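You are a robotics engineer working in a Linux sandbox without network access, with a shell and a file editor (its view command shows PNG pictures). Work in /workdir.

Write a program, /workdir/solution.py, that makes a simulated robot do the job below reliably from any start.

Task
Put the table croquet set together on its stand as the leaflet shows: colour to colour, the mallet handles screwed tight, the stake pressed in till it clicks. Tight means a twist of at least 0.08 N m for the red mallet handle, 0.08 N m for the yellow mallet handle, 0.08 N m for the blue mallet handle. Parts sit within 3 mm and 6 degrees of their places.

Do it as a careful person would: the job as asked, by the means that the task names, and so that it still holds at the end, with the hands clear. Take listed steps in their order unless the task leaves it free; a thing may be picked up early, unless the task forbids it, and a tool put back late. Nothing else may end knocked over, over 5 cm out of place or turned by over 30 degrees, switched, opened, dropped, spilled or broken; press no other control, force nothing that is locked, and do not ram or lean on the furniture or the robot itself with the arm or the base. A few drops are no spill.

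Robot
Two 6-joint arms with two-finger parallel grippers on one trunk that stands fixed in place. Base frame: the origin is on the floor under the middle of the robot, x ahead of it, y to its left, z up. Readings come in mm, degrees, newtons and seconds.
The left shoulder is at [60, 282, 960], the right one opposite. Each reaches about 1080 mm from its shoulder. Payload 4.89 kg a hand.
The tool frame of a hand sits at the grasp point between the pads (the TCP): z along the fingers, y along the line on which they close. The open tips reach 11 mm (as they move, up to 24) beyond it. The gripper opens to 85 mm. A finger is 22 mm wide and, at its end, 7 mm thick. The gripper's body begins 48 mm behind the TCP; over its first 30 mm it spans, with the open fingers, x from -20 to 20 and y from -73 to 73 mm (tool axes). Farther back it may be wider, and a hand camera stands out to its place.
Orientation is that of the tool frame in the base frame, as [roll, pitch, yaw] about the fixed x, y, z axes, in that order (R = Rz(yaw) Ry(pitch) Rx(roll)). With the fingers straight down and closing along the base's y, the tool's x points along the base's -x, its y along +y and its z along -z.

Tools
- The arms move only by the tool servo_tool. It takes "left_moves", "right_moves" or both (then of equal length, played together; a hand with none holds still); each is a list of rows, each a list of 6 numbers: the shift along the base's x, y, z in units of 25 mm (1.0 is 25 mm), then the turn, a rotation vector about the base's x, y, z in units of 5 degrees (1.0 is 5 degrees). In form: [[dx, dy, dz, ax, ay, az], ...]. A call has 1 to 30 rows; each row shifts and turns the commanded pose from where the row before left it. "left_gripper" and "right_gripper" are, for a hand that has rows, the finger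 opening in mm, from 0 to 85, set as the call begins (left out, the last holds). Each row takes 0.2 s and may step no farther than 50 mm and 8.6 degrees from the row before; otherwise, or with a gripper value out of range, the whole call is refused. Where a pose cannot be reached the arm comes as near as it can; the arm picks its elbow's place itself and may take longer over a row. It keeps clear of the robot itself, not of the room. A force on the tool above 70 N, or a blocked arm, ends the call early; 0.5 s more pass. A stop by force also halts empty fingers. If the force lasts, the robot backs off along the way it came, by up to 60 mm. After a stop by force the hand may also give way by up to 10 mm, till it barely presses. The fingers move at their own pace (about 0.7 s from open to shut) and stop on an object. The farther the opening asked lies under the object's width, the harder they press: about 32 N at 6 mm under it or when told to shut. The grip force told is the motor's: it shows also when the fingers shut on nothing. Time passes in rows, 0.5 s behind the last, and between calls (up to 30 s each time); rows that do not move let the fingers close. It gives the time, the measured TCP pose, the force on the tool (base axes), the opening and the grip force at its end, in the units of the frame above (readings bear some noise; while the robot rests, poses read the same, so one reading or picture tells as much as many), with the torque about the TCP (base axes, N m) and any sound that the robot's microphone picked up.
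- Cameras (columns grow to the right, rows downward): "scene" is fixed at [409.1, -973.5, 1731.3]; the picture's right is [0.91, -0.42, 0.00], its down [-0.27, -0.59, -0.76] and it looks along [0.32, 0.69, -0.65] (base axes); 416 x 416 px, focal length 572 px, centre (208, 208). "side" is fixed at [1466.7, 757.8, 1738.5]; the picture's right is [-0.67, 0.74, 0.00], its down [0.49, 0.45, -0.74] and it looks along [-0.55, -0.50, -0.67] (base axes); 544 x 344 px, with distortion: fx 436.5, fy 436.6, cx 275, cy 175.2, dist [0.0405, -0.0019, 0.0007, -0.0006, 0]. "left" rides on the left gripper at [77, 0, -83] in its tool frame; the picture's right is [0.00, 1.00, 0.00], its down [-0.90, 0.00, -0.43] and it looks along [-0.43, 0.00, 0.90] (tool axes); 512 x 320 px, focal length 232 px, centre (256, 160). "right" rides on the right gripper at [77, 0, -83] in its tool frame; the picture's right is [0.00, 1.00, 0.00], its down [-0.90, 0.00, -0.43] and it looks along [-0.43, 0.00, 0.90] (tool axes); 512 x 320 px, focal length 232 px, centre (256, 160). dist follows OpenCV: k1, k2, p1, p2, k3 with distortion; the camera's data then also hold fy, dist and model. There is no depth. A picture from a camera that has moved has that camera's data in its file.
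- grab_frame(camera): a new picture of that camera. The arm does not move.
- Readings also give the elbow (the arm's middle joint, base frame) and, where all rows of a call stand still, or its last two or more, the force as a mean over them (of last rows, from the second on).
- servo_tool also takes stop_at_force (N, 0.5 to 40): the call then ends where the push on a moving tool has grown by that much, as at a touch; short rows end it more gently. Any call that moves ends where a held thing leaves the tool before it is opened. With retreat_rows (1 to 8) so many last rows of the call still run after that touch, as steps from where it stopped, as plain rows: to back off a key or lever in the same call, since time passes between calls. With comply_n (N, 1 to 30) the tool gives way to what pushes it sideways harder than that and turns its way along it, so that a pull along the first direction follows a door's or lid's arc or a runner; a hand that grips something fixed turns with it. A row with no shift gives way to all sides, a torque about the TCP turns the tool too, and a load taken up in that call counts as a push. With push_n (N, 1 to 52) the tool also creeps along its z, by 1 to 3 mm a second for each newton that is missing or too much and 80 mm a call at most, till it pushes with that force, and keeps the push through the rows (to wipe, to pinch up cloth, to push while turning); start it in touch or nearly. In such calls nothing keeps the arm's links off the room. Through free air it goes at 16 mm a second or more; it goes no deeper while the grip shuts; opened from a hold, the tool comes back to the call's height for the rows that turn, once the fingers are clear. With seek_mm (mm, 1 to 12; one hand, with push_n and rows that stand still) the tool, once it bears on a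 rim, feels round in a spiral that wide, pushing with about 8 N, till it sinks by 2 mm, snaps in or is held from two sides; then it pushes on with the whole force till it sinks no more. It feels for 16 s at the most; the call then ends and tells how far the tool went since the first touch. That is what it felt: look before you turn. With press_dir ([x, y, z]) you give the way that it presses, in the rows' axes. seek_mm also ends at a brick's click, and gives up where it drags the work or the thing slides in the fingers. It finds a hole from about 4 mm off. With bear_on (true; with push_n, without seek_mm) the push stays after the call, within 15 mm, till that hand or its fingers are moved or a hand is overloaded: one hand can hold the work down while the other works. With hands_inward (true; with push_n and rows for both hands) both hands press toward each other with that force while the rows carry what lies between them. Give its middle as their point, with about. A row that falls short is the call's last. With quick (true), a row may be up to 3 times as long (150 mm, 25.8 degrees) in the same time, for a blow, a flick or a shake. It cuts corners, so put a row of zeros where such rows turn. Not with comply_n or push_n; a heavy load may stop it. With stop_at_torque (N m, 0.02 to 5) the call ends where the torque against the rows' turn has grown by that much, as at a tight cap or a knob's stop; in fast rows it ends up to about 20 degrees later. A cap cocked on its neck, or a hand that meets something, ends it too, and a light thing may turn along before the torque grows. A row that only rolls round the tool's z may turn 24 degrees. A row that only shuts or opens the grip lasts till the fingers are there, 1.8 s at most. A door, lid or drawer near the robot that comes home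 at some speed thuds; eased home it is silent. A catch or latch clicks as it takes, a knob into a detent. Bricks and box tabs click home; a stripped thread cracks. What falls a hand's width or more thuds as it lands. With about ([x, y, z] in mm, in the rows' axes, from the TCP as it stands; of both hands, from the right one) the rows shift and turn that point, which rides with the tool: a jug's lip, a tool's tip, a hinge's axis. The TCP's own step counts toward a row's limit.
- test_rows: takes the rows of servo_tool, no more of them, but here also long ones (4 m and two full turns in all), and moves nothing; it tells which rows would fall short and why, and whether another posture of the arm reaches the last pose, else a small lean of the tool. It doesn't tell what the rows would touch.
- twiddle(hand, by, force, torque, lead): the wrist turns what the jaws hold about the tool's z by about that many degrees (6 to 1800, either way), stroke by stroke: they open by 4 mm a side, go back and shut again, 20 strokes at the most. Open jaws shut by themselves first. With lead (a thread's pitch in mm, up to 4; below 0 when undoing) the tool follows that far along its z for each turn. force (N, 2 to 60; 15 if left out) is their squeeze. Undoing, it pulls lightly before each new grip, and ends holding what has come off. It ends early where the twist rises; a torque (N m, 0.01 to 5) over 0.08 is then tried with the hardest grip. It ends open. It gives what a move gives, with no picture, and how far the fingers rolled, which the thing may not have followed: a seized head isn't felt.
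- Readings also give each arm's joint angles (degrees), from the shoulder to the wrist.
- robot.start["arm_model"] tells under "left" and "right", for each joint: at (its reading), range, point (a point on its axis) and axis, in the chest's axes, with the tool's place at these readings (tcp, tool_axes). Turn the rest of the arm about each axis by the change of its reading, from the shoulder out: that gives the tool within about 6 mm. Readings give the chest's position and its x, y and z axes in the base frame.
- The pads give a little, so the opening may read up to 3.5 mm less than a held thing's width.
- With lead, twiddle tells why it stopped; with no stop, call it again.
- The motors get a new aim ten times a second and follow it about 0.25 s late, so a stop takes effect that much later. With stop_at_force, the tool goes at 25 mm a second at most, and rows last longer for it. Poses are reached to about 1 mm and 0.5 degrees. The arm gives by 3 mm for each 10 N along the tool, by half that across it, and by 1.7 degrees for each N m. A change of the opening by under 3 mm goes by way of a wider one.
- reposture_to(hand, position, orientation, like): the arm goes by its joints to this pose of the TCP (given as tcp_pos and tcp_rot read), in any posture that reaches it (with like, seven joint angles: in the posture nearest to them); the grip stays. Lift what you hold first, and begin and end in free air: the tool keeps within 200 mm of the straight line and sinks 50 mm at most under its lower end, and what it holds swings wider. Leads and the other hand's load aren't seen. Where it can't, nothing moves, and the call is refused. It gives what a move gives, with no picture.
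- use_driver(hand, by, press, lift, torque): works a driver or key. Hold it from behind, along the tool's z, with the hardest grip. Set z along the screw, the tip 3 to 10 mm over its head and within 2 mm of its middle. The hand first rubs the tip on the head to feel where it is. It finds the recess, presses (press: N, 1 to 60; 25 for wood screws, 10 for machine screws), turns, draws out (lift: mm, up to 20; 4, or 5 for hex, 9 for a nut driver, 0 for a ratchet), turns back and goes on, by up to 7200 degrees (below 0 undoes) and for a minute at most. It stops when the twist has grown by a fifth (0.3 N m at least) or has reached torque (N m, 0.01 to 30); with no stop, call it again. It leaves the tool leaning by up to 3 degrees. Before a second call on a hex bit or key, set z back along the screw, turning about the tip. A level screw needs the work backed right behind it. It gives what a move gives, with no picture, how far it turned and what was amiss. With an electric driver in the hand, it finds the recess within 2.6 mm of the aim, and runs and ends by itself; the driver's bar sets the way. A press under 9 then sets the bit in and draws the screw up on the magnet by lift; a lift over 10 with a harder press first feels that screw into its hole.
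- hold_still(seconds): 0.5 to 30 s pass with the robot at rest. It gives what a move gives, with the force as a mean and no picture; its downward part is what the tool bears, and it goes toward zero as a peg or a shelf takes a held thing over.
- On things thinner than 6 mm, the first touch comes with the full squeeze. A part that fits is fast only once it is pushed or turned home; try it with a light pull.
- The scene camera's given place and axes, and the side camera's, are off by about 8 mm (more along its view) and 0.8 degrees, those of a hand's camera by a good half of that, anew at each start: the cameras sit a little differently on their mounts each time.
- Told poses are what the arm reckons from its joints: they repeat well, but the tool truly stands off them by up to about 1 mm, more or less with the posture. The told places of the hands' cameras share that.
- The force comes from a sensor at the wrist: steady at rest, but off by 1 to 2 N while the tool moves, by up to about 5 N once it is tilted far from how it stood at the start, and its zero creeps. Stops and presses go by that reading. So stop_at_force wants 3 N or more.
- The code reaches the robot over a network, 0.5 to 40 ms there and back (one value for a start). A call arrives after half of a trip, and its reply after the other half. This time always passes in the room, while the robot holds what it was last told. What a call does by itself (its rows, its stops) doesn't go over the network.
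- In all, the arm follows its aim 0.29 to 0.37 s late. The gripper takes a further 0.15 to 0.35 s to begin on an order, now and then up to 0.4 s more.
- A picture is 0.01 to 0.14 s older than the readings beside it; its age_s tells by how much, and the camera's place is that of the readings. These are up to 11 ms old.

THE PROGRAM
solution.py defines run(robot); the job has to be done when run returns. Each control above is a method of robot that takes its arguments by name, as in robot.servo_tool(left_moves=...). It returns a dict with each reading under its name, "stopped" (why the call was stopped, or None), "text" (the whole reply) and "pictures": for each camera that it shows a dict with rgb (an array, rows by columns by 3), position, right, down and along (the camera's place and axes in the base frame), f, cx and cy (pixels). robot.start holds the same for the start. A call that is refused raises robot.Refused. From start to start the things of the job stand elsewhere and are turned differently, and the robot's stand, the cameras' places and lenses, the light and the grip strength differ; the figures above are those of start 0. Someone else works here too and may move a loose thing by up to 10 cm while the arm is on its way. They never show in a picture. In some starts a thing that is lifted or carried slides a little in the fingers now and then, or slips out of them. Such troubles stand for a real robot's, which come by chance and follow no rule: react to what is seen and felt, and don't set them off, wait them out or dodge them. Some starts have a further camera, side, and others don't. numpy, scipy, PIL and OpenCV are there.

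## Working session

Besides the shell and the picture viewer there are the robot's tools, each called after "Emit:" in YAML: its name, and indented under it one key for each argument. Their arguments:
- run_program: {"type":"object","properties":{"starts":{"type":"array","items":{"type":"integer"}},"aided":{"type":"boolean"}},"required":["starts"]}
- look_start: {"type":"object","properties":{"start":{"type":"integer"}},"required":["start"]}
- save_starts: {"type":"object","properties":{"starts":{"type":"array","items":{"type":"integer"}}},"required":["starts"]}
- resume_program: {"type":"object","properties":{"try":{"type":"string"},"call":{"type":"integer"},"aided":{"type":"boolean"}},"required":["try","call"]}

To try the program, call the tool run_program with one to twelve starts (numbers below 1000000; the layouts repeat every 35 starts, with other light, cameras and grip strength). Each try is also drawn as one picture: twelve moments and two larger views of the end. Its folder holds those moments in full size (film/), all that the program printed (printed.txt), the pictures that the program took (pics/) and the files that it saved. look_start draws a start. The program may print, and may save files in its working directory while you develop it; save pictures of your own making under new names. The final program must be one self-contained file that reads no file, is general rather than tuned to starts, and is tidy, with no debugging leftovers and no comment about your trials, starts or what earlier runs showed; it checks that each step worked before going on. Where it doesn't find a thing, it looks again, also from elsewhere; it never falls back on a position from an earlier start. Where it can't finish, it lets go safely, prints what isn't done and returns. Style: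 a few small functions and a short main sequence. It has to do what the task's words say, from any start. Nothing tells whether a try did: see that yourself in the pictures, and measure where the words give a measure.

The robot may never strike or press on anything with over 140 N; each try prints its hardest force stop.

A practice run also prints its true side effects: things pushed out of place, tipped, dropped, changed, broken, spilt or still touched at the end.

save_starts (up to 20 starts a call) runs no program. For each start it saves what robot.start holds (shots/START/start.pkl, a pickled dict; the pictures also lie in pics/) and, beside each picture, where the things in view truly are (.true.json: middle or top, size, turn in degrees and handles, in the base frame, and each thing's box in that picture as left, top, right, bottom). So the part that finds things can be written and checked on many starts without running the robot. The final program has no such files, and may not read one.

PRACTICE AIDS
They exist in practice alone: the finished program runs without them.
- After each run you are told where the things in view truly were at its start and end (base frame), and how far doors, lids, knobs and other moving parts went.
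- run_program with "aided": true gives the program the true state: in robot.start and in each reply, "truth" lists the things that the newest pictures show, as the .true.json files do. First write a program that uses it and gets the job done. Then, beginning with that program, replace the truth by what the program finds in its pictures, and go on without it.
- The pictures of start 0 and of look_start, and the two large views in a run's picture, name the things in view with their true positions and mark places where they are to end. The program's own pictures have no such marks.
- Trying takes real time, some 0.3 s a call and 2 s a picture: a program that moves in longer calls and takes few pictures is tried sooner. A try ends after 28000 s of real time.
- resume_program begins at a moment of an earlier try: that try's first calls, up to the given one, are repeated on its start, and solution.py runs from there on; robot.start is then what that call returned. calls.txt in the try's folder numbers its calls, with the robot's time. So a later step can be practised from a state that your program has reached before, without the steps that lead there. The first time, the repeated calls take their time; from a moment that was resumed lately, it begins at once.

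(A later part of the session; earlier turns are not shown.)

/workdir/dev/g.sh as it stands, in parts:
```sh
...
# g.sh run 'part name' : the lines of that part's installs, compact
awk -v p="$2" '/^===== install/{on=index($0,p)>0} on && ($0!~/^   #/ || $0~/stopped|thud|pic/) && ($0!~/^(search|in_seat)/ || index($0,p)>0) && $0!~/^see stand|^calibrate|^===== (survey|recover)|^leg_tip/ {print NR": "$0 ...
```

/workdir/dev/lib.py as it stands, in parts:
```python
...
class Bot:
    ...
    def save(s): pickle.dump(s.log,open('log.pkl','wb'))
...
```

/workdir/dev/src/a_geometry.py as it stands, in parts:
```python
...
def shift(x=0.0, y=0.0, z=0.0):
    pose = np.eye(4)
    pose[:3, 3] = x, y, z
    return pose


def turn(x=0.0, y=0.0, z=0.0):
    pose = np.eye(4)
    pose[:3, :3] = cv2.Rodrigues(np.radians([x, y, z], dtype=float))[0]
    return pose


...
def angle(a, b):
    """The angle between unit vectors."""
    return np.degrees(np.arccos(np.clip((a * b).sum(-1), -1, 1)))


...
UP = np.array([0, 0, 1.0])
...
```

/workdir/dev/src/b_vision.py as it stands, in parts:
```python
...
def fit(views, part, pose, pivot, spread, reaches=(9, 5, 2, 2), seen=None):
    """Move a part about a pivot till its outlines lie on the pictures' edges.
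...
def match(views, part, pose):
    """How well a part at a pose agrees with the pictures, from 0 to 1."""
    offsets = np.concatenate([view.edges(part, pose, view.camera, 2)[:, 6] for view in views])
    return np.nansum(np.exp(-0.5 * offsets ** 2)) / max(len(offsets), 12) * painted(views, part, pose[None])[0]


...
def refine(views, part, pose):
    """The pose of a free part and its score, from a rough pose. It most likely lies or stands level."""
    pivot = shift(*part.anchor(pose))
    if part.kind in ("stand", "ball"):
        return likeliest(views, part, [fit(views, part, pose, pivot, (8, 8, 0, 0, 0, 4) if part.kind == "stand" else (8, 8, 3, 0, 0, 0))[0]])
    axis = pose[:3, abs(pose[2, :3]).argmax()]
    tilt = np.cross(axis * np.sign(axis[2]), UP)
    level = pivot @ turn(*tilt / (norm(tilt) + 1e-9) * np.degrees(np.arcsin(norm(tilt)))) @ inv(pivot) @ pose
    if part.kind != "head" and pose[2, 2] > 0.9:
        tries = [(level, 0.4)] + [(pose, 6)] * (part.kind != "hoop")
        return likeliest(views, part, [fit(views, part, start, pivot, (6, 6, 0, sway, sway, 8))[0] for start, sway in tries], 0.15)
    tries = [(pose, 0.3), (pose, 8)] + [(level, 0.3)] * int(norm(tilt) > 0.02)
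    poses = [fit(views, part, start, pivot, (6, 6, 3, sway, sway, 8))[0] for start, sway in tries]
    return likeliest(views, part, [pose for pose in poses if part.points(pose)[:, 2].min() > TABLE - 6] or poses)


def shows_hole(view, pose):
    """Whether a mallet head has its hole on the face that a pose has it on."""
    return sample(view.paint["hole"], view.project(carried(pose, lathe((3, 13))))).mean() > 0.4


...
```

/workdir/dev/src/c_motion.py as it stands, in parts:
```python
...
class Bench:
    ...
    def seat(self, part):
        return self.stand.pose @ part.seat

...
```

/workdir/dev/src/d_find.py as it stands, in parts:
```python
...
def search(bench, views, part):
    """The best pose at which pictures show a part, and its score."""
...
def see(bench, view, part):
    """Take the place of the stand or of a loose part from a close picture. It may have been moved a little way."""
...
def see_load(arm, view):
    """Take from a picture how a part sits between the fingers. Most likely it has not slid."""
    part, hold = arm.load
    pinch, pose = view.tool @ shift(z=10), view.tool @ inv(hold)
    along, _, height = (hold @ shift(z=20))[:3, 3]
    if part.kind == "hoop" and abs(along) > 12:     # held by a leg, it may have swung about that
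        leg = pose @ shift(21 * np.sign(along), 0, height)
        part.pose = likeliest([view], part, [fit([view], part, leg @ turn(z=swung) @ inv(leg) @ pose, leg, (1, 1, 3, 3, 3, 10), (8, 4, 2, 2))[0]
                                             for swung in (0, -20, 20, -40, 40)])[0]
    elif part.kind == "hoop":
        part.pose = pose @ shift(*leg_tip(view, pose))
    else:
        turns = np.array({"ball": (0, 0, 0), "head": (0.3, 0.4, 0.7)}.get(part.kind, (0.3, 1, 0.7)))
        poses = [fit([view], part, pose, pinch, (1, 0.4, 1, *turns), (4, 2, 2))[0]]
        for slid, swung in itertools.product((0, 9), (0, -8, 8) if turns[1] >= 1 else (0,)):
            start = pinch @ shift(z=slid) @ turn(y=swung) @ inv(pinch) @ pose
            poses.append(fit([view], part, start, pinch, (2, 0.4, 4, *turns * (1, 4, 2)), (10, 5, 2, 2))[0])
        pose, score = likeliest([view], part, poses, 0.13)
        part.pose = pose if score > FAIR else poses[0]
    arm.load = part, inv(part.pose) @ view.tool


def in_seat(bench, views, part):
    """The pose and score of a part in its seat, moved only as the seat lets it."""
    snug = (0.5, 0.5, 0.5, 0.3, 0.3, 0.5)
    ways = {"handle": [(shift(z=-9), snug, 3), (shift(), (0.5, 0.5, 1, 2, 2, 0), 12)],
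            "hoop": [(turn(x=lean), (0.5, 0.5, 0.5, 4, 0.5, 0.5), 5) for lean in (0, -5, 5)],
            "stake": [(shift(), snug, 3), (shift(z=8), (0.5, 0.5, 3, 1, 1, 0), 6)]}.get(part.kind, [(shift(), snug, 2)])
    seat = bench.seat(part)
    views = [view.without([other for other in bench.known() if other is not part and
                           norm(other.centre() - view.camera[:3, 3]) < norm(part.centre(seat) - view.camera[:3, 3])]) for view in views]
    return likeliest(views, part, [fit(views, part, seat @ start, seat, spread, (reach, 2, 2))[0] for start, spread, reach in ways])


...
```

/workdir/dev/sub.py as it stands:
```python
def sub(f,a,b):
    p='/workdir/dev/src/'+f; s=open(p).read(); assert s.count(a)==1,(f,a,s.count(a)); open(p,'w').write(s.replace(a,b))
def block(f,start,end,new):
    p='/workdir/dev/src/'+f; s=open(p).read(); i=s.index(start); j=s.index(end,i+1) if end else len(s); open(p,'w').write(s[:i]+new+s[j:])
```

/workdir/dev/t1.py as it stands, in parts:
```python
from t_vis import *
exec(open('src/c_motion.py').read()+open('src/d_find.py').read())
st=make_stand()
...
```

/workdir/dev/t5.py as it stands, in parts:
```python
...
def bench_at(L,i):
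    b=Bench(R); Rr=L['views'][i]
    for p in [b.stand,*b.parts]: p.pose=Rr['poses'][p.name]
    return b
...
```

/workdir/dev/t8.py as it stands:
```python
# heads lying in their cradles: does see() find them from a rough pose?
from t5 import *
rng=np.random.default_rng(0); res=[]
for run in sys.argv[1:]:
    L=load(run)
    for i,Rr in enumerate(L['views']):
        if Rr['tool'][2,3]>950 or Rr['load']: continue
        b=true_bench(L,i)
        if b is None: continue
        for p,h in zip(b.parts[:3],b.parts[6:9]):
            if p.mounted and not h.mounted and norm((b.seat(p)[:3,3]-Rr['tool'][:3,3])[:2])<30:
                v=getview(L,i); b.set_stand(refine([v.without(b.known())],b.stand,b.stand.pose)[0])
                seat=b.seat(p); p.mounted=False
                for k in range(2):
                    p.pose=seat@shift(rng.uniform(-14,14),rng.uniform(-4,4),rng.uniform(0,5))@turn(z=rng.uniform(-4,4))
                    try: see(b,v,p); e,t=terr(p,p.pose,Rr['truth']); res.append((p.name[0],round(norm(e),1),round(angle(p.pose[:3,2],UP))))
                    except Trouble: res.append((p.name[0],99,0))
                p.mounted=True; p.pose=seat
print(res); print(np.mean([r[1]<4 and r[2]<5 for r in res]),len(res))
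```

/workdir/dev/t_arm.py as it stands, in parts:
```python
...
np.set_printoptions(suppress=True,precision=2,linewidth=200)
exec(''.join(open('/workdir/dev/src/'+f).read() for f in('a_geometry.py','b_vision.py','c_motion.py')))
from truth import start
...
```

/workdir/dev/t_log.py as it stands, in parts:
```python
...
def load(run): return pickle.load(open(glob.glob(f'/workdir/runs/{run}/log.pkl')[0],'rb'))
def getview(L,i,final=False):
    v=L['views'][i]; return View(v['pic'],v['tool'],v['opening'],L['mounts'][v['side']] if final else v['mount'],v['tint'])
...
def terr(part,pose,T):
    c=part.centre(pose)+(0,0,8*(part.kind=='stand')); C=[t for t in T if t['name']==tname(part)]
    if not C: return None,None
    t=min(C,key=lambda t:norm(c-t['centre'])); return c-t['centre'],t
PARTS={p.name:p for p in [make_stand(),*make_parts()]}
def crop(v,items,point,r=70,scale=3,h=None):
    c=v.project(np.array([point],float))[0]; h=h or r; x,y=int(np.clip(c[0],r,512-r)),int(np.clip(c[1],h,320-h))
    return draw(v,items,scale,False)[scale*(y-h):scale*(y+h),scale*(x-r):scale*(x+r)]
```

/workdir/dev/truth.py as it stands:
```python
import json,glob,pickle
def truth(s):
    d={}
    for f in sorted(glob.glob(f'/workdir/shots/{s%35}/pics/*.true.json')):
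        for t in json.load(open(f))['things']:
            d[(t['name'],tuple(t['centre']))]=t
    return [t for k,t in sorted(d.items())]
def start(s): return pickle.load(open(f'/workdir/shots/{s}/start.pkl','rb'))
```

View /tmp/a.png

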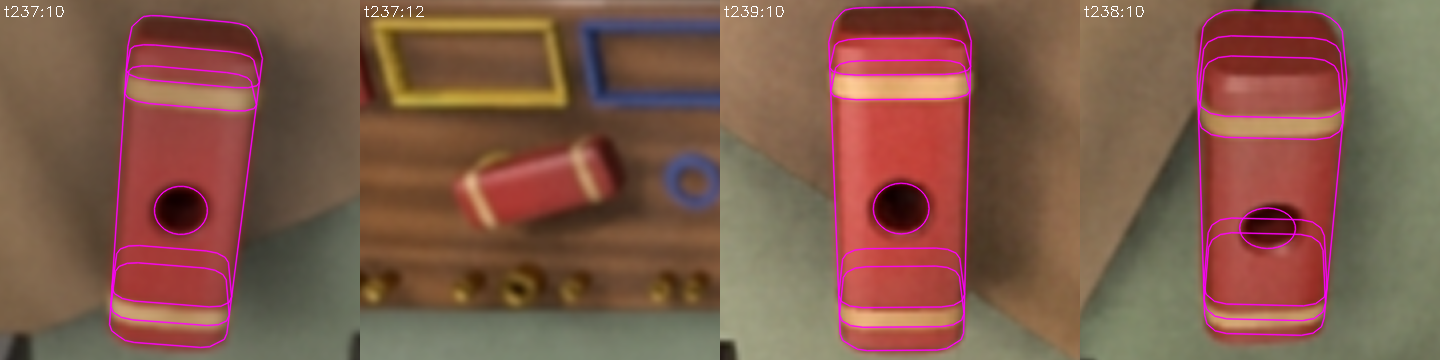

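```bash
cd /workdir/dev; python3 - <<'EOF'
from sub import *
sub('b_vision.py','''    poses = [fit(views, part, start, pivot, (6, 6, 3, sway, sway, 8))[0] for start, sway in tries]
''','''    tries += [(level @ shift(along), 0.3) for along in (-8, 8) if part.kind == "head"]      # a band may be taken for an end
    poses = [fit(views, part, start, pivot, (6, 6, 3, sway, sway, 8))[0] for start, sway in tries]
''')
EOF
time python3 t9.py; python3 t8.py 030_start214 030_start222 030_start230 030_start234
```

```text
near 88 err50 [0.4 0.4 0.4] err90 [1.  0.9 1.1] max [5.  2.1 3.4] score 5/25/50 [0.44, 0.6, 0.66] [0.66, 0.71, 0.61]
far 50 err50 [0.5 0.6 1.4] err90 [1.4 1.2 3.5] max [2.1 1.8 5.8] score 5/25/50 [0.36, 0.59, 0.66] [0.57, 0.73, 0.61]
[('r', 2.2, 0), ('r', 2.8, 0), ('y', 9.2, 4), ('y', 6.7, 0), ('b', 1.9, 0), ('b', 5.4, 0), ('y', 7.8, 0), ('y', 5.9, 0), ('y', 2.1, 0), ('y', 8.5, 4), ('y', 8.0, 4), ('y', 7.9, 4), ('b', 7.7, 0), ('b', 4.8, 0), ('y', 2.2, 0), ('y', 6.3, 2), ('y', 1.7, 0), ('y', 6.4, 0), ('r', 4.1, 0), ('r', 4.8, 0), ('y', 3.2, 0), ('y', 3.8, 0), ('b', 4.9, 0), ('b', 6.7, 8), ('y', 4.0, 0), ('y', 2.4, 0), ('y', 3.2, 0), ('y', 7.1, 0), ('r', 4.4, 0), ('r', 3.2, 0), ('y', 16.0, 0), ('y', 15.6, 0), ('b', 13.6, 0), ('b', 2.4, 0), ('y', 7.3, 0), ('y', 6.0, 3), ('y', 4.1, 0), ('y', 6.8, 0)]
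0.3157894736842105 38
real	0m21.700s
user	0m20.833s
sys	0m0.734s
```

```bash
cd /workdir/dev; awk '/^===== install/{on=index($0,"red mallet handle")>0} on' /workdir/runs/030_start232/dev.log | sed 's/np.float64//g; s/array//g; s/mallet //; s/  */ /g; s/\[ /[/g; s/, /,/g; s/stop_at_force/sf/; s/moves=//; s/gripper=/g/; s/stopped in row.*force on the tool changed.*/STOP/' | grep -v '^search\|^in_seat' | cut -c1-170 | head -70; grep -h -B0 'stop_at_force=4 ' /workdir/runs/030_start23[0145]/dev.log | grep ', 9[5-9][0-9]\.[0-9]\]' | cut -c1-120 | head -20
```

```text
===== install red handle real 433
plan red handle right hold [-0. 0. 188.] z [0.0,0.0,-1.0] w 16 o 34 
 #140 t296 R1 Rg34.0 -> [659.1,-460.6,1090.3] [180,0,-180] F [-0.2,-0.7,0.7] o 34.4
 #141 t299 R12 -> [864.9,-372.1,1005.8] [180,0,179] F [-0.4,-0.7,0.2] o 34.4
 #142 pic 36 right
see red handle [0.83] at [866. -371. 849.] err [1.1 -1.2 0. ] tilt 0.0/0 
 #143 t301 R4 -> [866.6,-370.6,976.0] [-180,0,180] F [-0.4,-0.3,0.6] o 34.4
 #144 t304 R5 sf=6 -> [865.7,-371.7,936.7] [-180,0,180] F [-0.2,-0.5,0.9] o 34.4
 #145 t305 R1 Rg0.0 -> [865.7,-371.7,936.8] [-180,0,180] F [-0.1,-0.3,1.3] o 16.0
grasp red handle tare -0.6 o 16.0 
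 #146 t307 R5 -> [865.7,-371.4,964.5] [-180,0,180] F [-0.3,-0.4,0.3] o 16.0
 #147 t308 R3 -> [865.6,-371.7,981.6] [-180,0,180] F [-0.5,-0.3,0.3] o 16.0
 #148 t314 L28 -> [659.3,459.9,1091.4] [180,0,180] F [0.0,-0.6,0.2] o 40.0
 #149 t318 R17 -> [827.3,-87.7,1017.6] [180,0,-173] F [-0.2,-0.7,0.5] o 16.0
 #150 pic 37 right
see_load [0.78] at [829. -88. 930.] err [1.5 -0.6 -0.1] tilt 0.4/0 hold [0.5 -0.1 188.7] 
see stand [0.78] at [729. -75. 759.] err [-0.3 -1.4 0.8] dyaw -0.2 
 #151 t320 R4 -> [827.8,-88.5,995.4] [-180,0,-173] F [-0.2,-0.1,1.0] o 16.0
 #152 t322 R9 sf=4 -> [828.2,-88.2,976.9] [-180,0,-173] F [-0.4,0.0,1.4] o 16.0 STOP
 #153 t323 R3 -> [827.7,-88.9,994.4] [-180,0,-173] F [-0.2,-0.2,0.3] o 16.0
 #154 t325 R4 -> [828.1,-88.3,1017.7] [180,0,-173] F [-0.5,-0.3,0.6] o 16.0
 #155 pic 38 right
see_load [0.82] at [829. -88. 930.] err [2. -0.4 -1.1] tilt 0.0/0 hold [0.7 -0.5 188.8] 
see stand [0.79] at [729. -75. 759.] err [-0.2 -1.3 0.8] dyaw -0.2 
 #156 t327 R4 -> [825.6,-89.2,995.2] [180,0,-173] F [-0.2,-0.1,0.9] o 16.0
 #157 t329 R9 sf=4 -> [826.0,-88.9,976.9] [-180,0,-173] F [0.0,-0.4,2.0] o 16.0 STOP
 #158 t330 R3 -> [825.9,-88.9,994.6] [-180,0,-173] F [-0.1,-0.2,0.4] o 16.0
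 #159 t331 R4 -> [827.3,-89.0,1018.6] [-180,0,-173] F [-0.1,-0.4,0.5] o 16.0
 #160 pic 39 right
see_load [0.84] at [828. -89. 931.] err [1.1 -0.2 -0.5] tilt 0.2/0 hold [0.9 -0.6 189.1] 
see stand [0.77] at [729. -75. 759.] err [-0.3 -1.4 0.8] dyaw -0.2 
 #161 t333 R4 -> [829.5,-87.0,994.6] [-180,0,-173] F [-0.1,-0.4,1.0] o 16.0
 #162 t334 R3 -> [828.9,-87.8,995.5] [-180,1,-173] F [-0.3,-0.6,1.1] o 16.0
 #163 t336 R9 sf=4 -> [828.5,-87.8,977.6] [-180,1,-173] F [-0.3,-0.1,2.6] o 16.0 STOP
 #164 t338 R3 -> [828.6,-87.7,994.7] [-180,1,-173] F [-0.3,-0.3,0.7] o 16.0
 #165 t339 R4 -> [827.9,-88.5,1018.0] [180,0,-173] F [0.0,-0.4,0.5] o 16.0
 #166 pic 40 right
see_load [0.83] at [829. -89. 930.] err [1.6 -0.6 -0.9] tilt 0.6/0 hold [1.4 -0.8 188.9] 
see stand [0.77] at [729. -75. 759.] err [-0.1 -1.4 0.8] dyaw -0.1 
 #167 t341 R4 -> [827.1,-89.2,995.4] [-180,1,-173] F [0.0,0.0,1.1] o 16.0
 #168 t342 R3 -> [827.7,-89.9,995.4] [-180,0,-173] F [0.0,-0.3,0.8] o 16.0
 #169 t344 R9 sf=4 -> [828.0,-89.3,976.7] [-180,1,-173] F [0.4,-0.1,1.8] o 16.0 STOP
 #170 t346 R3 -> [827.3,-90.4,995.0] [-180,1,-173] F [-0.1,-0.1,0.6] o 16.0
 #171 t347 R4 -> [826.8,-87.7,1017.6] [-180,1,-173] F [-0.2,-0.5,0.8] o 16.0
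 #172 pic 41 right
see_load [0.83] at [828. -88. 929.] err [1.4 -0.3 -0.7] tilt 0.3/1 hold [1.3 -0.8 189.3] 
see stand [0.78] at [729. -75. 759.] err [-0.2 -1.3 0.8] dyaw -0.1 
 #173 t349 R4 -> [826.9,-86.4,996.2] [-180,1,-173] F [-0.4,-0.4,0.7] o 16.0
 #174 t350 R3 -> [826.8,-86.4,995.1] [-180,1,-173] F [-0.1,-0.2,0.9] o 16.0
 #175 t352 R8 sf=4 -> [826.2,-86.3,976.6] [-180,1,-173] F [-0.1,-0.1,2.0] o 16.0 STOP
 #176 t353 R3 -> [826.0,-86.4,995.1] [180,1,-173] F [-0.2,-0.1,0.6] o 16.0
FAILED it did not go in
===== recover red handle real 525
 #177 t356 R8 -> [688.6,-96.0,1015.2] [-180,0,-153] F [-0.3,0.1,0.8] o 16.0
 #178 pic 42 right
see stand [0.8] at [729. -76. 759.] err [0. -1.5 0.8] dyaw -0.2 
===== install red handle real 530
 #179 t358 R8 -> [827.7,-89.1,1018.4] [-180,1,-158] F [-0.2,0.0,0.6] o 16.0
 #180 pic 43 right
see_load [0.63] at [829. -89. 930.] err [1.4 -0. -0.8] tilt 0.2/1 hold [1.8 -0.4 189.2] 
see stand [0.74] at [728. -76. 759.] err [-0.5 -1.8 0.8] dyaw -0.2 
 #181 t360 R4 -> [826.1,-88.8,996.0] [-180,1,-158] F [-0.3,-0.1,1.2] o 16.0
 #182 t361 R3 -> [826.8,-89.5,995.2] [180,1,-158] F [-0.1,-0.1,0.9] o 16.0
 #183 t362 R3 -> [825.9,-89.4,995.2] [-180,0,-158] F [-0.7,-0.2,0.7] o 16.0
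 #184 t364 R8 sf=4 -> [826.5,-89.5,976.7] [-180,1,-158] F [-0.1,-0.1,1.5] o 16.0 STOP
 #185 t365 R3 -> [826.1,-89.6,995.0] [-180,1,-158] F [-0.5,0.0,0.2] o 16.0
 #186 t367 R4 -> [826.2,-89.1,1018.9] [-180,1,-158] F [-0.5,-0.4,0.4] o 16.0
 #187 pic 44 right
see_load [0.67] at [828. -89. 931.] err [1.6 -0.1 -1.3] tilt 0.4/1 hold [1.9 -0.5 189.2] 
see stand [0.76] at [729. -76. 759.] err [-0.1 -1.5 0.8] dyaw -0.2 
   #151 t314  Rmoves=8 stop_at_force=4 -> [718.6, -130.6, 970.1] [-180, 0, -164] F [0.2, -0.2, 0.6] o 16.1 stopped in ro
   #173 t437  Rmoves=9 stop_at_force=4 -> [672.8, -55.2, 970.5] [180, 0, -164] F [0.5, -0.3, 0.8] o 16.1 stopped in row 
   #196 t565  Rmoves=9 stop_at_force=4 -> [628.6, 19.4, 971.4] [180, 0, -149] F [-0.1, 0.3, 1.1] o 16.1 stopped in row 9
   #192 t407  Rmoves=8 stop_at_force=4 -> [730.5, -93.3, 970.9] [-179, 16, -171] F [0.7, -0.5, 1.9] o 16.0 stopped in ro
   #213 t526  Rmoves=9 stop_at_force=4 -> [695.7, -13.5, 970.1] [-180, 15, -156] F [1.2, -1.0, 1.5] o 16.0 stopped in ro
   #234 t648  Rmoves=8 stop_at_force=4 -> [661.0, 67.1, 970.8] [-179, 15, -157] F [0.5, -0.9, 2.5] o 16.0 stopped in row
   #156 t327  Rmoves=9 stop_at_force=4 -> [724.4, 104.8, 971.1] [-180, 15, -157] F [-0.3, 0.4, 1.6] o 16.0 stopped in ro
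   #180 t464  Rmoves=8 stop_at_force=4 -> [760.1, 24.9, 970.8] [-180, 1, -157] F [0.2, 0.0, 1.2] o 16.0 stopped in row 8
   #203 t588  Rmoves=9 stop_at_force=4 -> [793.2, -56.5, 971.0] [-180, 1, -158] F [0.0, -0.1, 1.0] o 16.0 stopped in row
   #160 t322  Rmoves=8 stop_at_force=4 -> [815.6, -104.0, 971.2] [-180, 0, -162] F [0.8, 0.2, 0.4] o 16.1 stopped in row
   #183 t441  Rmoves=8 stop_at_force=4 -> [727.9, -108.2, 970.7] [-180, 0, -161] F [0.4, 0.2, 1.1] o 16.1 stopped in row
   #204 t560  Rmoves=9 stop_at_force=4 -> [640.8, -113.6, 970.7] [-180, 0, -161] F [0.1, 0.2, 1.5] o 16.1 stopped in row
```

```bash
cd /workdir/dev; awk '/^===== install/{on=index($0,"red mallet handle")>0} on' /workdir/runs/030_start232/dev.log | sed 's/np.float64//g; s/array//g; s/mallet //; s/  */ /g; s/\[ /[/g; s/, /,/g; s/stop_at_force/sf/; s/moves=//; s/gripper=/g/; s/stopped in row.*force on the tool changed.*/STOP/' | grep -v '^search\|^in_seat' | cut -c1-170 | sed -n '71,100p' | grep 'sf=\|see'; cat > q5.py <<'EOF'
from t5 import *
from PIL import Image
L=load(sys.argv[1]); ims=[]; c=sys.argv[2]; p=PARTS[c+' mallet handle']; h=PARTS[c+' mallet head']
for i in map(int,sys.argv[3:]):
    v=getview(L,i); P=L['views'][i+1]['poses']; T=L['views'][i]['truth']; seat=P['stand']@h.seat
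    th=[t for t in T if t['name']==h.name][0]; tp=[t for t in T if t['name']==p.name][0]
    print(i,'head true',th['centre'],th['yaw'],'seat',seat[:3,3],'handle true',tp['centre'],tp['tilt'],tp.get('yaw'),'tool',v.tool[:3,3],'tip est',P[p.name][:3,3])
    ims.append(crop(v,[(p,P[p.name]),(h,seat)],seat[:3,3]+(0,0,25),30,6))
Image.fromarray(np.hstack(ims)).save('/tmp/a.png')
print([t for t in T if t['name']==p.name][0])
EOF
python3 q5.py 030_start232 red 37 39 43 45
```

```text
 #189 t370 R8 sf=4 -> [824.3,-89.3,976.8] [-180,1,-158] F [-0.3,-0.3,1.4] o 16.0 STOP
see_load [0.61] at [829. -89. 930.] err [1.6 -0.2 -0.7] tilt 0.2/1 hold [1.8 -0.5 189.5] 
see stand [0.77] at [729. -76. 759.] err [-0. -1.7 0.8] dyaw -0.1 
 #194 t377 R8 sf=4 -> [828.4,-88.2,977.3] [180,1,-158] F [-0.3,-0.2,2.8] o 16.0 STOP
see_load [0.65] at [828. -90. 929.] err [1.3 0.2 -0.9] tilt 0.5/1 hold [1.9 -0.5 189.5] 
see stand [0.77] at [729. -75. 759.] err [0.1 -1.3 0.8] dyaw -0.1 
 #199 t384 R9 sf=4 -> [827.3,-89.7,971.7] [-180,1,-158] F [-0.4,0.2,0.9] o 16.0
see stand [0.8] at [729. -75. 759.] err [-0.3 -1.4 0.8] dyaw -0.1 
 #204 t392 R6 sf=6 -> [828.4,-88.2,980.1] [-180,0,-173] F [-0.3,0.0,1.1] o 34.4
see stand [0.84] at [729. -75. 759.] err [-0.1 -0.9 0.8] dyaw -0.2 
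37 head true [827.0, -89.0, 777.0] -158.0 seat [828.9 -89.  774.1] handle true [827.0, -87.0, 930.0] 0 -83.0 tool [ 827.3  -87.7 1017.6] tip est [829.3 -87.6 828.9]
39 head true [827.0, -89.0, 777.0] -158.0 seat [828.9 -89.1 774.1] handle true [827.0, -89.0, 931.0] 0 -83.0 tool [ 827.3  -89.  1018.6] tip est [827.7 -89.3 829.5]
43 head true [828.0, -89.0, 777.0] -159.0 seat [828.7 -89.6 774.1] handle true [828.0, -89.0, 931.0] 1 -68.0 tool [ 827.7  -89.1 1018.4] tip est [829.1 -89.2 829.2]
45 head true [827.0, -89.0, 777.0] -159.0 seat [829.2 -89.2 774.1] handle true [827.0, -89.0, 931.0] 1 -68.0 tool [ 826.4  -89.4 1018.8] tip est [829.  -89.1 829.3]
{'name': 'red mallet handle', 'centre': [827.0, -89.0, 931.0], 'size': [16.0, 16.0, 202.0], 'yaw': -68.0, 'tilt': 1, 'foot_top_z': [830.0, 1033.0]}
```

View /tmp/a.png

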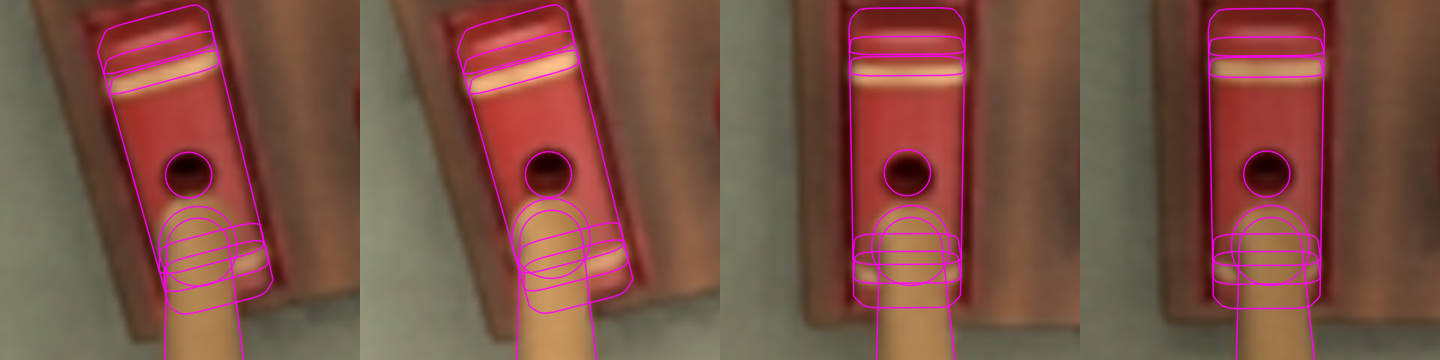

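```bash
cd /workdir/dev; awk '/^===== install/{on=index($0,"red mallet head")>0} on' /workdir/runs/030_start232/dev.log | sed 's/np.float64//g; s/array//g; s/mallet //; s/  */ /g; s/\[ /[/g; s/, /,/g; s/stop_at_force/sf/; s/moves=//; s/gripper=/g/; s/stopped in row.*force on the tool changed.*/STOP/' | grep -v '^search' | cut -c1-170 | tail -22; grep -h 'in_seat .* head' /workdir/runs/0[23]*/dev.log | sed 's/.*err //' | awk '{print}' | grep -v 'tilt [0-9.]*/[01] ' | head -20; echo; python3 - <<'EOF'
import re,glob
import numpy as np
z=[]
for f in sorted(glob.glob('/workdir/runs/0[23]*/dev.log')):
    L=open(f).read().split('===== ')
    for s in L:
        if s.startswith('install') and 'mallet head' in s.split('\n')[0]:
            ls=s.split('\n'); hold=None
            for l in ls:
                m=re.search(r'hold \[\s*(\S+)\s+(\S+)\s+(\S+)\s*\]',l)
                if l.startswith('see_load') and m: hold=float(m[3])
                m=re.search(r'stop_at_force=8 -> \[(\S+), (\S+), (\S+)\].* F \[(.*?)\]',l)
                if m and hold: z.append((round(float(m[3])-hold-773,1),'stopped' in l,f.split('/')[3]))
print(len(z),sorted(round(a[0]) for a in z if not a[1])[::10],[a for a in z if a[1]])
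EOF
```

```text
 #49 t142 L16 Lg44.0 -> [751.2,422.8,848.5] [-180,15,-87] F [1.3,-1.2,-0.1] o 44.0
 #50 pic 18 left
see red head [0.67] at [750. 446. 756.] err [0.4 1.4 -1.9] tilt 4.5/9 dyaw -0.0 
 #51 t143 L4 -> [749.3,434.4,819.2] [-179,11,-90] F [1.2,-1.0,0.7] o 43.6
 #52 t146 L5 sf=6 -> [749.2,441.7,779.4] [-179,10,-90] F [0.8,-0.9,0.4] o 43.6
 #53 t147 L1 Lg0.0 -> [749.2,441.7,779.4] [-179,10,-90] F [0.6,-0.7,0.2] o 26.0
grasp red head tare -0.7 o 26.0 
 #54 t149 L5 -> [749.4,441.8,806.9] [-179,10,-90] F [1.3,-0.6,-0.8] o 26.0
 #55 t150 L3 -> [749.2,441.8,824.8] [-179,10,-90] F [0.7,-0.9,-0.3] o 26.0
 #56 t155 R19 -> [659.1,-460.7,1090.4] [180,0,-180] F [-0.6,0.0,0.6] o 48.4
 #57 t160 L25 -> [823.3,-90.8,842.5] [-180,15,-158] F [0.8,0.0,-0.7] o 26.0
 #58 pic 19 left
see_load [0.51] at [830. -89. 820.] err [1.9 0.3 -1.7] tilt 0.5/4 dyaw -0.6 hold [6.8 -0.3 22.2] 
see stand [0.8] at [729. -75. 759.] err [-0.5 -0.7 0.8] dyaw -0.1 
 #59 t162 L4 -> [822.8,-91.1,818.6] [180,15,-158] F [0.8,-0.8,-0.2] o 26.0
 #60 t163 L3 -> [822.3,-90.6,818.5] [-180,15,-157] F [1.6,-0.6,-0.9] o 26.0
 #61 t165 L8 sf=8 -> [822.2,-90.5,800.4] [-179,15,-158] F [0.3,0.5,5.2] o 26.0
 #62 t167 L1 Lg34.0 -> [822.2,-90.5,800.4] [-179,15,-158] F [1.1,-0.6,-0.2] o 34.0
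 #63 t169 L6 -> [805.3,-96.5,864.7] [-179,15,-158] F [1.1,-0.7,-0.6] o 34.0
 #64 pic 20 left
see stand [0.82] at [728. -75. 759.] err [-0.6 -0.8 0.8] dyaw -0.1 
in_seat red head [0.59] [0.1 -0.1 -0. ] lean -0.0 at [829. -88. 774.] err [1.5 0.8 -2.9] tilt 0.2/8 dyaw 0.0 
[ 0.1 -0.9 -4. ] tilt 0.0/8 dyaw -0.0 
[ 0.6 -4.7 -5.1] tilt 0.0/8 dyaw -1.2 
[-0.2  0.6 -0.1] tilt 0.0/90 dyaw 0.6 
[ 0.2 -0.2 -0.2] tilt 0.0/90 dyaw 0.6 
[ 1.5  0.8 -2.9] tilt 0.2/8 dyaw 0.0 
[ 0.   5.6 -5. ] tilt 0.0/90 dyaw -1.2 
[-0.3  4.5 -5.1] tilt 0.0/90 dyaw -0.9 
[-1.   4.2 -5.2] tilt 0.0/90 dyaw -1.0 
[-0.7  4.2 -5.2] tilt 0.0/90 dyaw -1.1 
[ 0.5  3.1 -5. ] tilt 0.0/90 dyaw -0.4 
[-0.9  4.6 -5.1] tilt 0.0/90 dyaw -0.9 
[-0.5  3.6 -5. ] tilt 0.0/90 dyaw -0.0 
[-0.3  5.4 -5. ] tilt 0.0/90 dyaw -1.0 
[ 0.1  4.9 -5. ] tilt 0.0/90 dyaw -0.9 
[-0.2  4.9 -5.2] tilt 0.0/90 dyaw -0.7 
[-1.   4.5 -5.1] tilt 0.0/90 dyaw -0.7 
[-0.3  6.2 -5. ] tilt 0.0/90 dyaw -1.1 
[-1.   4.6 -5.2] tilt 0.0/90 dyaw -1.0 
[-0.7  5.3 -5. ] tilt 0.0/90 dyaw -1.0 
[-0.2  5.4 -5.1] tilt 0.0/90 dyaw -1.2 

87 [1, 1, 1, 2, 2, 2, 2, 3] [(7.0, True, '023_start118'), (4.6, True, '028_start40'), (6.9, True, '030_start214'), (6.7, True, '030_start222'), (10.4, True, '033_start237'), (9.9, True, '033_start237'), (8.7, True, '033_start237'), (7.2, True, '033_start237'), (7.5, True, '033_start237'), (6.9, True, '033_start237'), (6.5, True, '033_start237')]
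```

```bash
cd /workdir/dev; python3 - <<'EOF'
from sub import *
sub('d_find.py','''    ways = {"handle": [(shift(z=-9), snug, 3)''','''    ways = {"head": [(shift(), (1, *snug[1:]), 3)] + [(shift(z=4) @ turn(y=lean), (2, 0.5, 0.5, 0.3, 1, 0.5), 5) for lean in (-8, 8)],
            "handle": [(shift(z=-9), snug, 3)''')
EOF
cat > t10.py <<'EOF'
# heads: see_load accuracy and in_seat verdicts on logged views
from t5 import *
import re
sl=[]; ok=[]
_l=likeliest; S=[]
def likeliest(views,part,poses,*m):
    S.append([round(float(match(views,part,p)),2) for p in poses]); return _l(views,part,poses,*m)
import t_log; t_log.likeliest=likeliest
for d in sorted(glob.glob('/workdir/runs/0[23]*/log.pkl'))[6:]:
    L=pickle.load(open(d,'rb')); run=d.split('/')[3]; V=L['views']
    for i,Rr in enumerate(V):
        if not Rr['truth'] or 'poses' not in Rr: continue
        if Rr['load'] and 'head' in Rr['load'][0] and Rr['tool'][2,3]<870 and not V[i-1]['load']:
            b=bench_at(L,i); p=[q for q in b.parts if q.name==Rr['load'][0]][0]; a=b.left; a.load=p,Rr['load'][1]
            see_load(a,getview(L,i)); e,t=terr(p,p.pose,Rr['truth']); old=terr(p,V[i+1]['poses'][p.name],Rr['truth'])[0] if i+1<len(V) and V[i+1]['load'] else None
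            prior=terr(p,Rr['tool']@inv(Rr['load'][1]),Rr['truth'])[0]
            if t and t['tilt']<45: sl.append((e@p.pose[:3,0],prior@p.pose[:3,0],e[2],t['tilt'],angle(p.pose[:3,2],UP),max(S[-1])))
            if t and t['tilt']<45 and (abs(sl[-1][0])>1.6 or t['tilt']>2): print('load',run,i,np.round(sl[-1],1),S[-1])
        if not Rr['load'] and V[i-1]['load'] and 'head' in V[i-1]['load'][0] and Rr['tool'][2,3]<900:
            b=bench_at(L,i); p=[q for q in b.parts if q.name==V[i-1]['load'][0]][0]; v=getview(L,i)
            e,t=terr(p,b.seat(p),Rr['truth'])
            if t is None or norm(e)>9 or t['tilt']>45: continue
            try: see(b,v,b.stand)
            except Trouble: continue
            pose,s=in_seat(b,[v],p); tilt=angle(pose[:3,2],UP); ok.append((s,S[-1][0]-max(S[-1][1:])))
            if t['tilt']>2 or tilt>2 or s<0.4 or not shows_hole(v,pose): print('seat',run,i,t['tilt'],round(tilt,1),S[-1],shows_hole(v,pose))
sl=np.array(sl); print(len(sl),'along: new',np.percentile(abs(sl[:,0]),[50,90,100]),'prior',np.percentile(abs(sl[:,1]),[50,90,100]),'score',np.percentile(sl[:,5],[0,10,50]).round(2).tolist())
print(len(ok),np.percentile(ok,[0,5,25,50],0).round(2).tolist())
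EOF
python3 t10.py
```

```text
load 021_start41 23 [ 1.8  2.1 -2.3  4.   0.2  0.6] [0.45, 0.57, 0.37]
load 021_start41 34 [ 0.3  0.4  0.6 17.   1.2  0.6] [0.4, 0.61, 0.49]
load 021_start41 99 [ 0.4 -0.1  0.6  4.   0.5  0.6] [0.52, 0.62, 0.43]
load 021_start41 110 [ 0.5  0.2 -2.1  9.   0.3  0.4] [0.36, 0.43, 0.36]
load 022_start108 16 [-0.1  0.4  1.1  3.   2.6  0.7] [0.44, 0.66, 0.33]
load 022_start108 28 [-0.5 -0.4 -0.   4.   0.2  0.8] [0.84, 0.85, 0.85]
load 022_start128 27 [-2.  -1.3  0.3  0.   0.3  0.7] [0.66, 0.69, 0.2]
load 022_start128 37 [-1.9 -1.2  0.4  3.   2.8  0.7] [0.56, 0.72, 0.57]
load 022_start128 41 [0.9 0.6 0.3 7.  0.2 0.5] [0.47, 0.54, 0.54]
load 023_start112 17 [-0.2 -2.2  1.5  3.   3.2  0.8] [0.55, 0.75, 0.34]
load 023_start114 18 [0.4 0.7 0.8 5.  0.2 0.9] [0.89, 0.9, 0.46]
load 023_start118 45 [-0.   0.9  0.5  4.   0.4  0.8] [0.77, 0.78, 0.78]
load 023_start154 15 [ 0.4 -1.9  0.4  4.   3.4  0.8] [0.55, 0.81, 0.42]
load 026_start114 14 [0.3 0.4 0.5 3.  2.5 0.7] [0.51, 0.66, 0.63]
load 026_start116 25 [ 0.   0.4 -3.7 16.   0.1  0.3] [0.21, 0.3, 0.24]
load 026_start154 18 [-2.3 -1.6 -4.5 10.   0.6  0.6] [0.54, 0.56, 0.22]
seat 026_start154 19 8 7.8 [0.51, 0.66, 0.47] True
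load 027_start116 12 [-1.4 -1.2 -4.1  8.   0.1  0.3] [0.29, 0.29, 0.22]
load 027_start41 17 [ 1.2  0.9 -1.2  3.   0.3  0.6] [0.45, 0.56, 0.33]
load 027_start6 17 [ 0.1  2.7 -0.1  6.   5.3  0.5] [0.3, 0.53, 0.32]
seat 027_start6 19 8 7.7 [0.48, 0.36, 0.63] True
load 027_start6 25 [ 0.4  0.9 -3.2 12.   7.2  0.5] [0.1, 0.51, 0.34]
load 028_start40 20 [-0.8 -1.1 -0.4  3.   0.3  0.6] [0.48, 0.6, 0.29]
load 028_start40 24 [-3.8 -3.7 -7.4 14.   0.1  0.3] [0.24, 0.27, 0.34]
load 029_start37 38 [-2.1 -1.9  0.4  1.   0.5  0.6] [0.58, 0.62, 0.52]
load 029_start40 12 [ 0.5 -0.  -1.   7.   3.2  0.7] [0.41, 0.7, 0.31]
load 030_start220 21 [ 2.5  2.9 -5.1  9.   0.3  0.2] [0.13, 0.14, 0.16]
seat 030_start220 22 0 0.0 [0.39, 0.18, 0.16] True
load 030_start222 26 [ 1.7 -0.2  0.5  4.   0.3  0.7] [0.3, 0.73, 0.72]
load 030_start229 11 [ 0.3 -3.7  1.   8.   6.1  0.6] [0.28, 0.6, 0.52]
load 030_start230 11 [ 0.9 -0.   1.   6.   4.3  0.7] [0.42, 0.69, 0.48]
load 030_start231 21 [1.8 2.3 1.5 0.  0.8 0.7] [0.48, 0.7, 0.29]
load 030_start232 19 [ 0.4 -1.7  0.5  4.   3.6  0.6] [0.42, 0.56, 0.28]
seat 030_start232 20 8 0.2 [0.45, 0.47, 0.34] True
load 030_start235 11 [ 0.9  1.4 -1.4  7.   3.2  0.6] [0.29, 0.61, 0.29]
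load 030_start235 14 [-1.3 -1.4 -1.3  3.   0.2  0.6] [0.52, 0.63, 0.36]
load 033_start236 18 [-0.2 -1.  -0.3  4.   0.3  0.8] [0.84, 0.84, 0.84]
load 033_start238 26 [-1.4 -1.  -1.3  5.   0.3  0.5] [0.49, 0.45, 0.3]
load 033_start238 46 [-0.5 -0.3  0.8  7.   0.4  0.7] [0.65, 0.7, 0.69]
load 033_start239 36 [ 1.   1.5 -0.7  7.   0.4  0.6] [0.52, 0.63, 0.35]
111 along: new [0.5 1.5 3.8] prior [0.6 1.7 3.7] score [0.16, 0.53, 0.67]
108 [[0.39, -0.15], [0.49, 0.04], [0.58, 0.11], [0.63, 0.15]]
```

```bash
cd /workdir/dev; python3 - <<'EOF'
from sub import *
sub('d_find.py','''[(shift(z=4) @ turn(y=lean), (2, 0.5, 0.5, 0.3, 1, 0.5), 5) for lean in (-8, 8)],''','''[(shift(3 * s, 0, 4) @ turn(y=-8 * s), (2, 1, 1, 0.3, 1, 0.5), 5) for s in (-1, 1)],''')
sub('d_find.py','''        turns = np.array({"ball": (0, 0, 0), "head": (0.3, 0.4, 0.7)}.get(part.kind, (0.3, 1, 0.7)))
''','''        turns = np.array((0.3, 1, 0.7)) * (part.kind != "ball")
''')
sub('d_find.py','''        for slid, swung in itertools.product((0, 9), (0, -8, 8) if turns[1] >= 1 else (0,)):
''','''        for slid, swung in itertools.product((0, 9, 20) if part.girth else (0, 9), (0, -8, 8) if turns.any() else (0,)):
''')
EOF
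python3 t10.py | cut -c1-150
```

```text
load 021_start41 23 [0.5 2.4 0.2 4.  4.7 0.6] [0.46, 0.59, 0.57, 0.59, 0.37, 0.46, 0.49]
load 021_start41 34 [ 0.3  0.4  0.9 17.   8.7  0.7] [0.39, 0.64, 0.67, 0.56, 0.48, 0.41, 0.49]
load 021_start41 99 [ 0.2 -0.1  1.1  4.   1.8  0.6] [0.61, 0.62, 0.6, 0.62, 0.44, 0.43, 0.48]
load 021_start41 110 [ 0.1 -0.2  0.9  9.   8.6  0.6] [0.4, 0.46, 0.58, 0.46, 0.41, 0.32, 0.42]
load 022_start108 16 [-0.2  0.4  1.2  3.   2.7  0.7] [0.45, 0.65, 0.66, 0.66, 0.31, 0.37, 0.34]
load 022_start108 28 [-0.5 -0.4 -0.   4.   0.2  0.9] [0.84, 0.86, 0.82, 0.85, 0.83, 0.8, 0.84]
seat 022_start119 40 0 8.1 [0.51, 0.58, 0.58] True
load 022_start128 27 [-1.8 -1.3  0.2  0.   0.5  0.7] [0.68, 0.68, 0.69, 0.47, 0.17, 0.32, 0.35]
load 022_start128 37 [-1.9 -1.2  0.6  3.   1.4  0.7] [0.62, 0.74, 0.73, 0.74, 0.45, 0.74, 0.47]
load 022_start128 41 [0.9 0.6 0.1 7.  0.8 0.6] [0.51, 0.56, 0.56, 0.61, 0.57, 0.46, 0.28]
load 023_start112 17 [-0.  -2.2  1.5  3.   3.4  0.8] [0.53, 0.76, 0.43, 0.67, 0.34, 0.33, 0.21]
load 023_start114 18 [0.4 0.7 0.8 5.  0.2 0.9] [0.9, 0.9, 0.88, 0.89, 0.52, 0.6, 0.27]
load 023_start118 45 [-0.   0.9  0.5  4.   0.2  0.8] [0.77, 0.78, 0.76, 0.79, 0.74, 0.7, 0.3]
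load 023_start154 15 [-0.4 -1.9 -0.1  4.   2.8  0.8] [0.75, 0.81, 0.45, 0.81, 0.5, 0.61, 0.48]
load 026_start114 14 [0.3 0.4 0.4 3.  2.2 0.7] [0.65, 0.66, 0.66, 0.63, 0.65, 0.54, 0.42]
load 026_start116 25 [-2.3  1.  -6.2 16.  10.6  0.4] [0.21, 0.38, 0.38, 0.26, 0.29, 0.24, 0.32]
load 026_start154 18 [-0.9 -2.2 -0.5 10.   8.1  0.7] [0.54, 0.67, 0.56, 0.65, 0.44, 0.4, 0.41]
seat 026_start154 19 8 8.0 [0.51, 0.47, 0.66] True
load 027_start114 11 [-1.9 -1.9 -0.9  0.   0.9  0.7] [0.67, 0.73, 0.72, 0.56, 0.46, 0.29, 0.47]
load 027_start116 12 [ 0.6 -0.8 -0.7  8.   5.1  0.5] [0.29, 0.37, 0.5, 0.42, 0.22, 0.26, 0.39]
load 027_start41 17 [0.3 1.  0.6 3.  3.6 0.6] [0.44, 0.58, 0.57, 0.58, 0.33, 0.31, 0.33]
load 027_start6 17 [-0.3  2.7  0.3  6.   5.9  0.6] [0.29, 0.55, 0.54, 0.42, 0.36, 0.36, 0.3]
seat 027_start6 19 8 7.8 [0.48, 0.63, 0.37] True
load 027_start6 25 [ 1.   0.8 -3.2 12.   8.3  0.6] [0.12, 0.57, 0.57, 0.3, 0.31, 0.38, 0.25]
load 028_start40 20 [-0.7 -1.1 -0.1  3.   0.9  0.6] [0.51, 0.62, 0.61, 0.62, 0.28, 0.38, 0.43]
load 028_start40 24 [-1.4 -1.9 -2.4 14.  11.6  0.5] [0.23, 0.36, 0.49, 0.41, 0.41, 0.38, 0.39]
load 029_start37 38 [-2.1 -1.9  0.3  1.   0.5  0.6] [0.58, 0.61, 0.61, 0.62, 0.52, 0.38, 0.4]
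load 029_start40 12 [ 0.2 -0.  -1.2  7.   2.9  0.7] [0.67, 0.69, 0.68, 0.31, 0.32, 0.22, 0.41]
load 030_start220 21 [ 2.5  2.9 -5.1  9.   0.4  0.2] [0.12, 0.14, 0.24, 0.15, 0.17, 0.18, 0.18]
seat 030_start220 22 0 0.0 [0.39, 0.17, 0.18] True
load 030_start222 26 [ 1.7 -0.2  0.5  4.   0.3  0.7] [0.29, 0.72, 0.71, 0.68, 0.7, 0.71, 0.68]
load 030_start229 11 [-0.  -3.6  0.6  8.   7.1  0.6] [0.28, 0.64, 0.61, 0.34, 0.52, 0.5, 0.51]
load 030_start230 11 [ 0.6 -0.   0.6  6.   5.2  0.7] [0.44, 0.73, 0.72, 0.67, 0.41, 0.55, 0.4]
load 030_start231 21 [1.7 2.3 1.5 0.  0.8 0.7] [0.49, 0.7, 0.69, 0.65, 0.3, 0.2, 0.34]
load 030_start232 19 [-0.7 -1.9 -2.6  4.   7.8  0.6] [0.43, 0.57, 0.46, 0.61, 0.29, 0.34, 0.3]
seat 030_start232 20 8 0.2 [0.45, 0.2, 0.47] True
load 030_start235 11 [ 1.   1.4 -1.5  7.   2.8  0.6] [0.59, 0.6, 0.58, 0.36, 0.38, 0.19, 0.39]
load 030_start235 14 [ 0.7 -1.5  0.7  3.   2.5  0.6] [0.51, 0.65, 0.47, 0.62, 0.34, 0.43, 0.35]
load 033_start236 18 [-0.2 -1.  -0.3  4.   0.4  0.8] [0.84, 0.84, 0.83, 0.83, 0.84, 0.83, 0.81]
load 033_start238 26 [-1.2 -1.1 -0.6  5.   2.   0.5] [0.45, 0.44, 0.39, 0.45, 0.22, 0.34, 0.47]
load 033_start238 46 [-0.5 -0.3  0.2  7.  11.3  0.8] [0.65, 0.79, 0.74, 0.81, 0.76, 0.74, 0.81]
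load 033_start239 36 [0.9 1.5 0.4 7.  9.3 0.8] [0.55, 0.76, 0.72, 0.75, 0.37, 0.49, 0.42]
111 along: new [0.5 1.3 2.5] prior [0.6 1.9 3.6] score [0.24, 0.55, 0.68]
108 [[0.39, -0.15], [0.49, 0.0], [0.58, 0.07], [0.63, 0.11]]
```

```bash
cd /workdir/dev; python3 - <<'EOF'
import re,glob
import numpy as np
z=[]
for f in sorted(glob.glob('/workdir/runs/0[23]*/dev.log')):
    L=open(f).read().split('===== ')
    for s in L:
        if s.startswith('install') and 'mallet head' in s.split('\n')[0]:
            ls=s.split('\n'); hold=None; last=None
            for k,l in enumerate(ls):
                m=re.search(r'hold \[\s*(\S+)\s+(\S+)\s+(\S+)\s*\]',l)
                if l.startswith('see_load') and m: hold=float(m[3]); sl=l
                m=re.search(r'-> \[(\S+), (\S+), (\S+)\].* F \[(.*?)\]',l)
                if m:
                    fz=float(m[4].split(',')[2])
                    if hold and 'stop_at_force=8 ' in l:
                        t=[x for x in ls[k:k+8] if x.startswith('in_seat')]
                        z.append((round(fz-last,1),round(float(m[3])-hold-773,1),'stopped' in l,f.split('/')[3],re.search(r'tilt \S+',sl)[0],t and re.findall(r'tilt \S+',t[0])))
                    last=fz
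z=[a for a in z if '/9' not in a[4][-4:] or a[4].endswith('/9')]
print(len(z),np.percentile([a[0] for a in z],[0,25,50,75,90]))
for a in sorted(z)[::-1]:
    if a[0]>1.5 or a[2]: print(a)
EOF
```

```text
79 [-1.   -0.1   0.4   1.25  3.1 ]
(7.5, 4.3, False, '026_start116', 'tilt 0.1/16', ['tilt 0.3/0'])
(5.6, 4.1, False, '023_start118', 'tilt 0.4/4', [])
(5.0, 4.5, False, '033_start239', 'tilt 0.3/7', ['tilt 0.1/0'])
(3.8, 4.0, False, '030_start234', 'tilt 0.2/0', ['tilt 0.0/0'])
(3.6, 3.6, False, '022_start108', 'tilt 0.4/11', ['tilt 0.0/0'])
(3.2, 2.1, False, '027_start6', 'tilt 2.9/9', ['tilt 0.0/0'])
(3.1, 3.4, False, '023_start112', 'tilt 0.2/3', ['tilt 0.1/0'])
(3.1, 3.4, False, '022_start108', 'tilt 0.3/11', ['tilt 0.0/0'])
(3.1, 2.8, False, '023_start154', 'tilt 0.2/4', ['tilt 0.0/0'])
(2.9, 3.2, False, '030_start235', 'tilt 0.2/3', ['tilt 0.0/0'])
(2.7, 2.8, False, '022_start105', 'tilt 0.3/11', ['tilt 0.0/0'])
(2.5, 2.7, False, '022_start105', 'tilt 0.5/10', ['tilt 0.0/0'])
(2.3, 3.2, False, '022_start105', 'tilt 0.1/11', ['tilt 0.0/0'])
(2.0, 2.6, False, '027_start41', 'tilt 0.3/3', ['tilt 0.0/0'])
(1.9, 1.7, False, '022_start128', 'tilt 0.1/9', ['tilt 0.0/0'])
(1.7, 4.6, True, '028_start40', 'tilt 0.2/12', ['tilt 0.0/0'])
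(1.6, 6.7, True, '030_start222', 'tilt 0.4/4', ['tilt 0.0/0'])
(1.5, 7.0, True, '023_start118', 'tilt 0.3/4', [])
(1.0, 6.9, True, '030_start214', 'tilt 0.7/1', ['tilt 0.0/0'])
```

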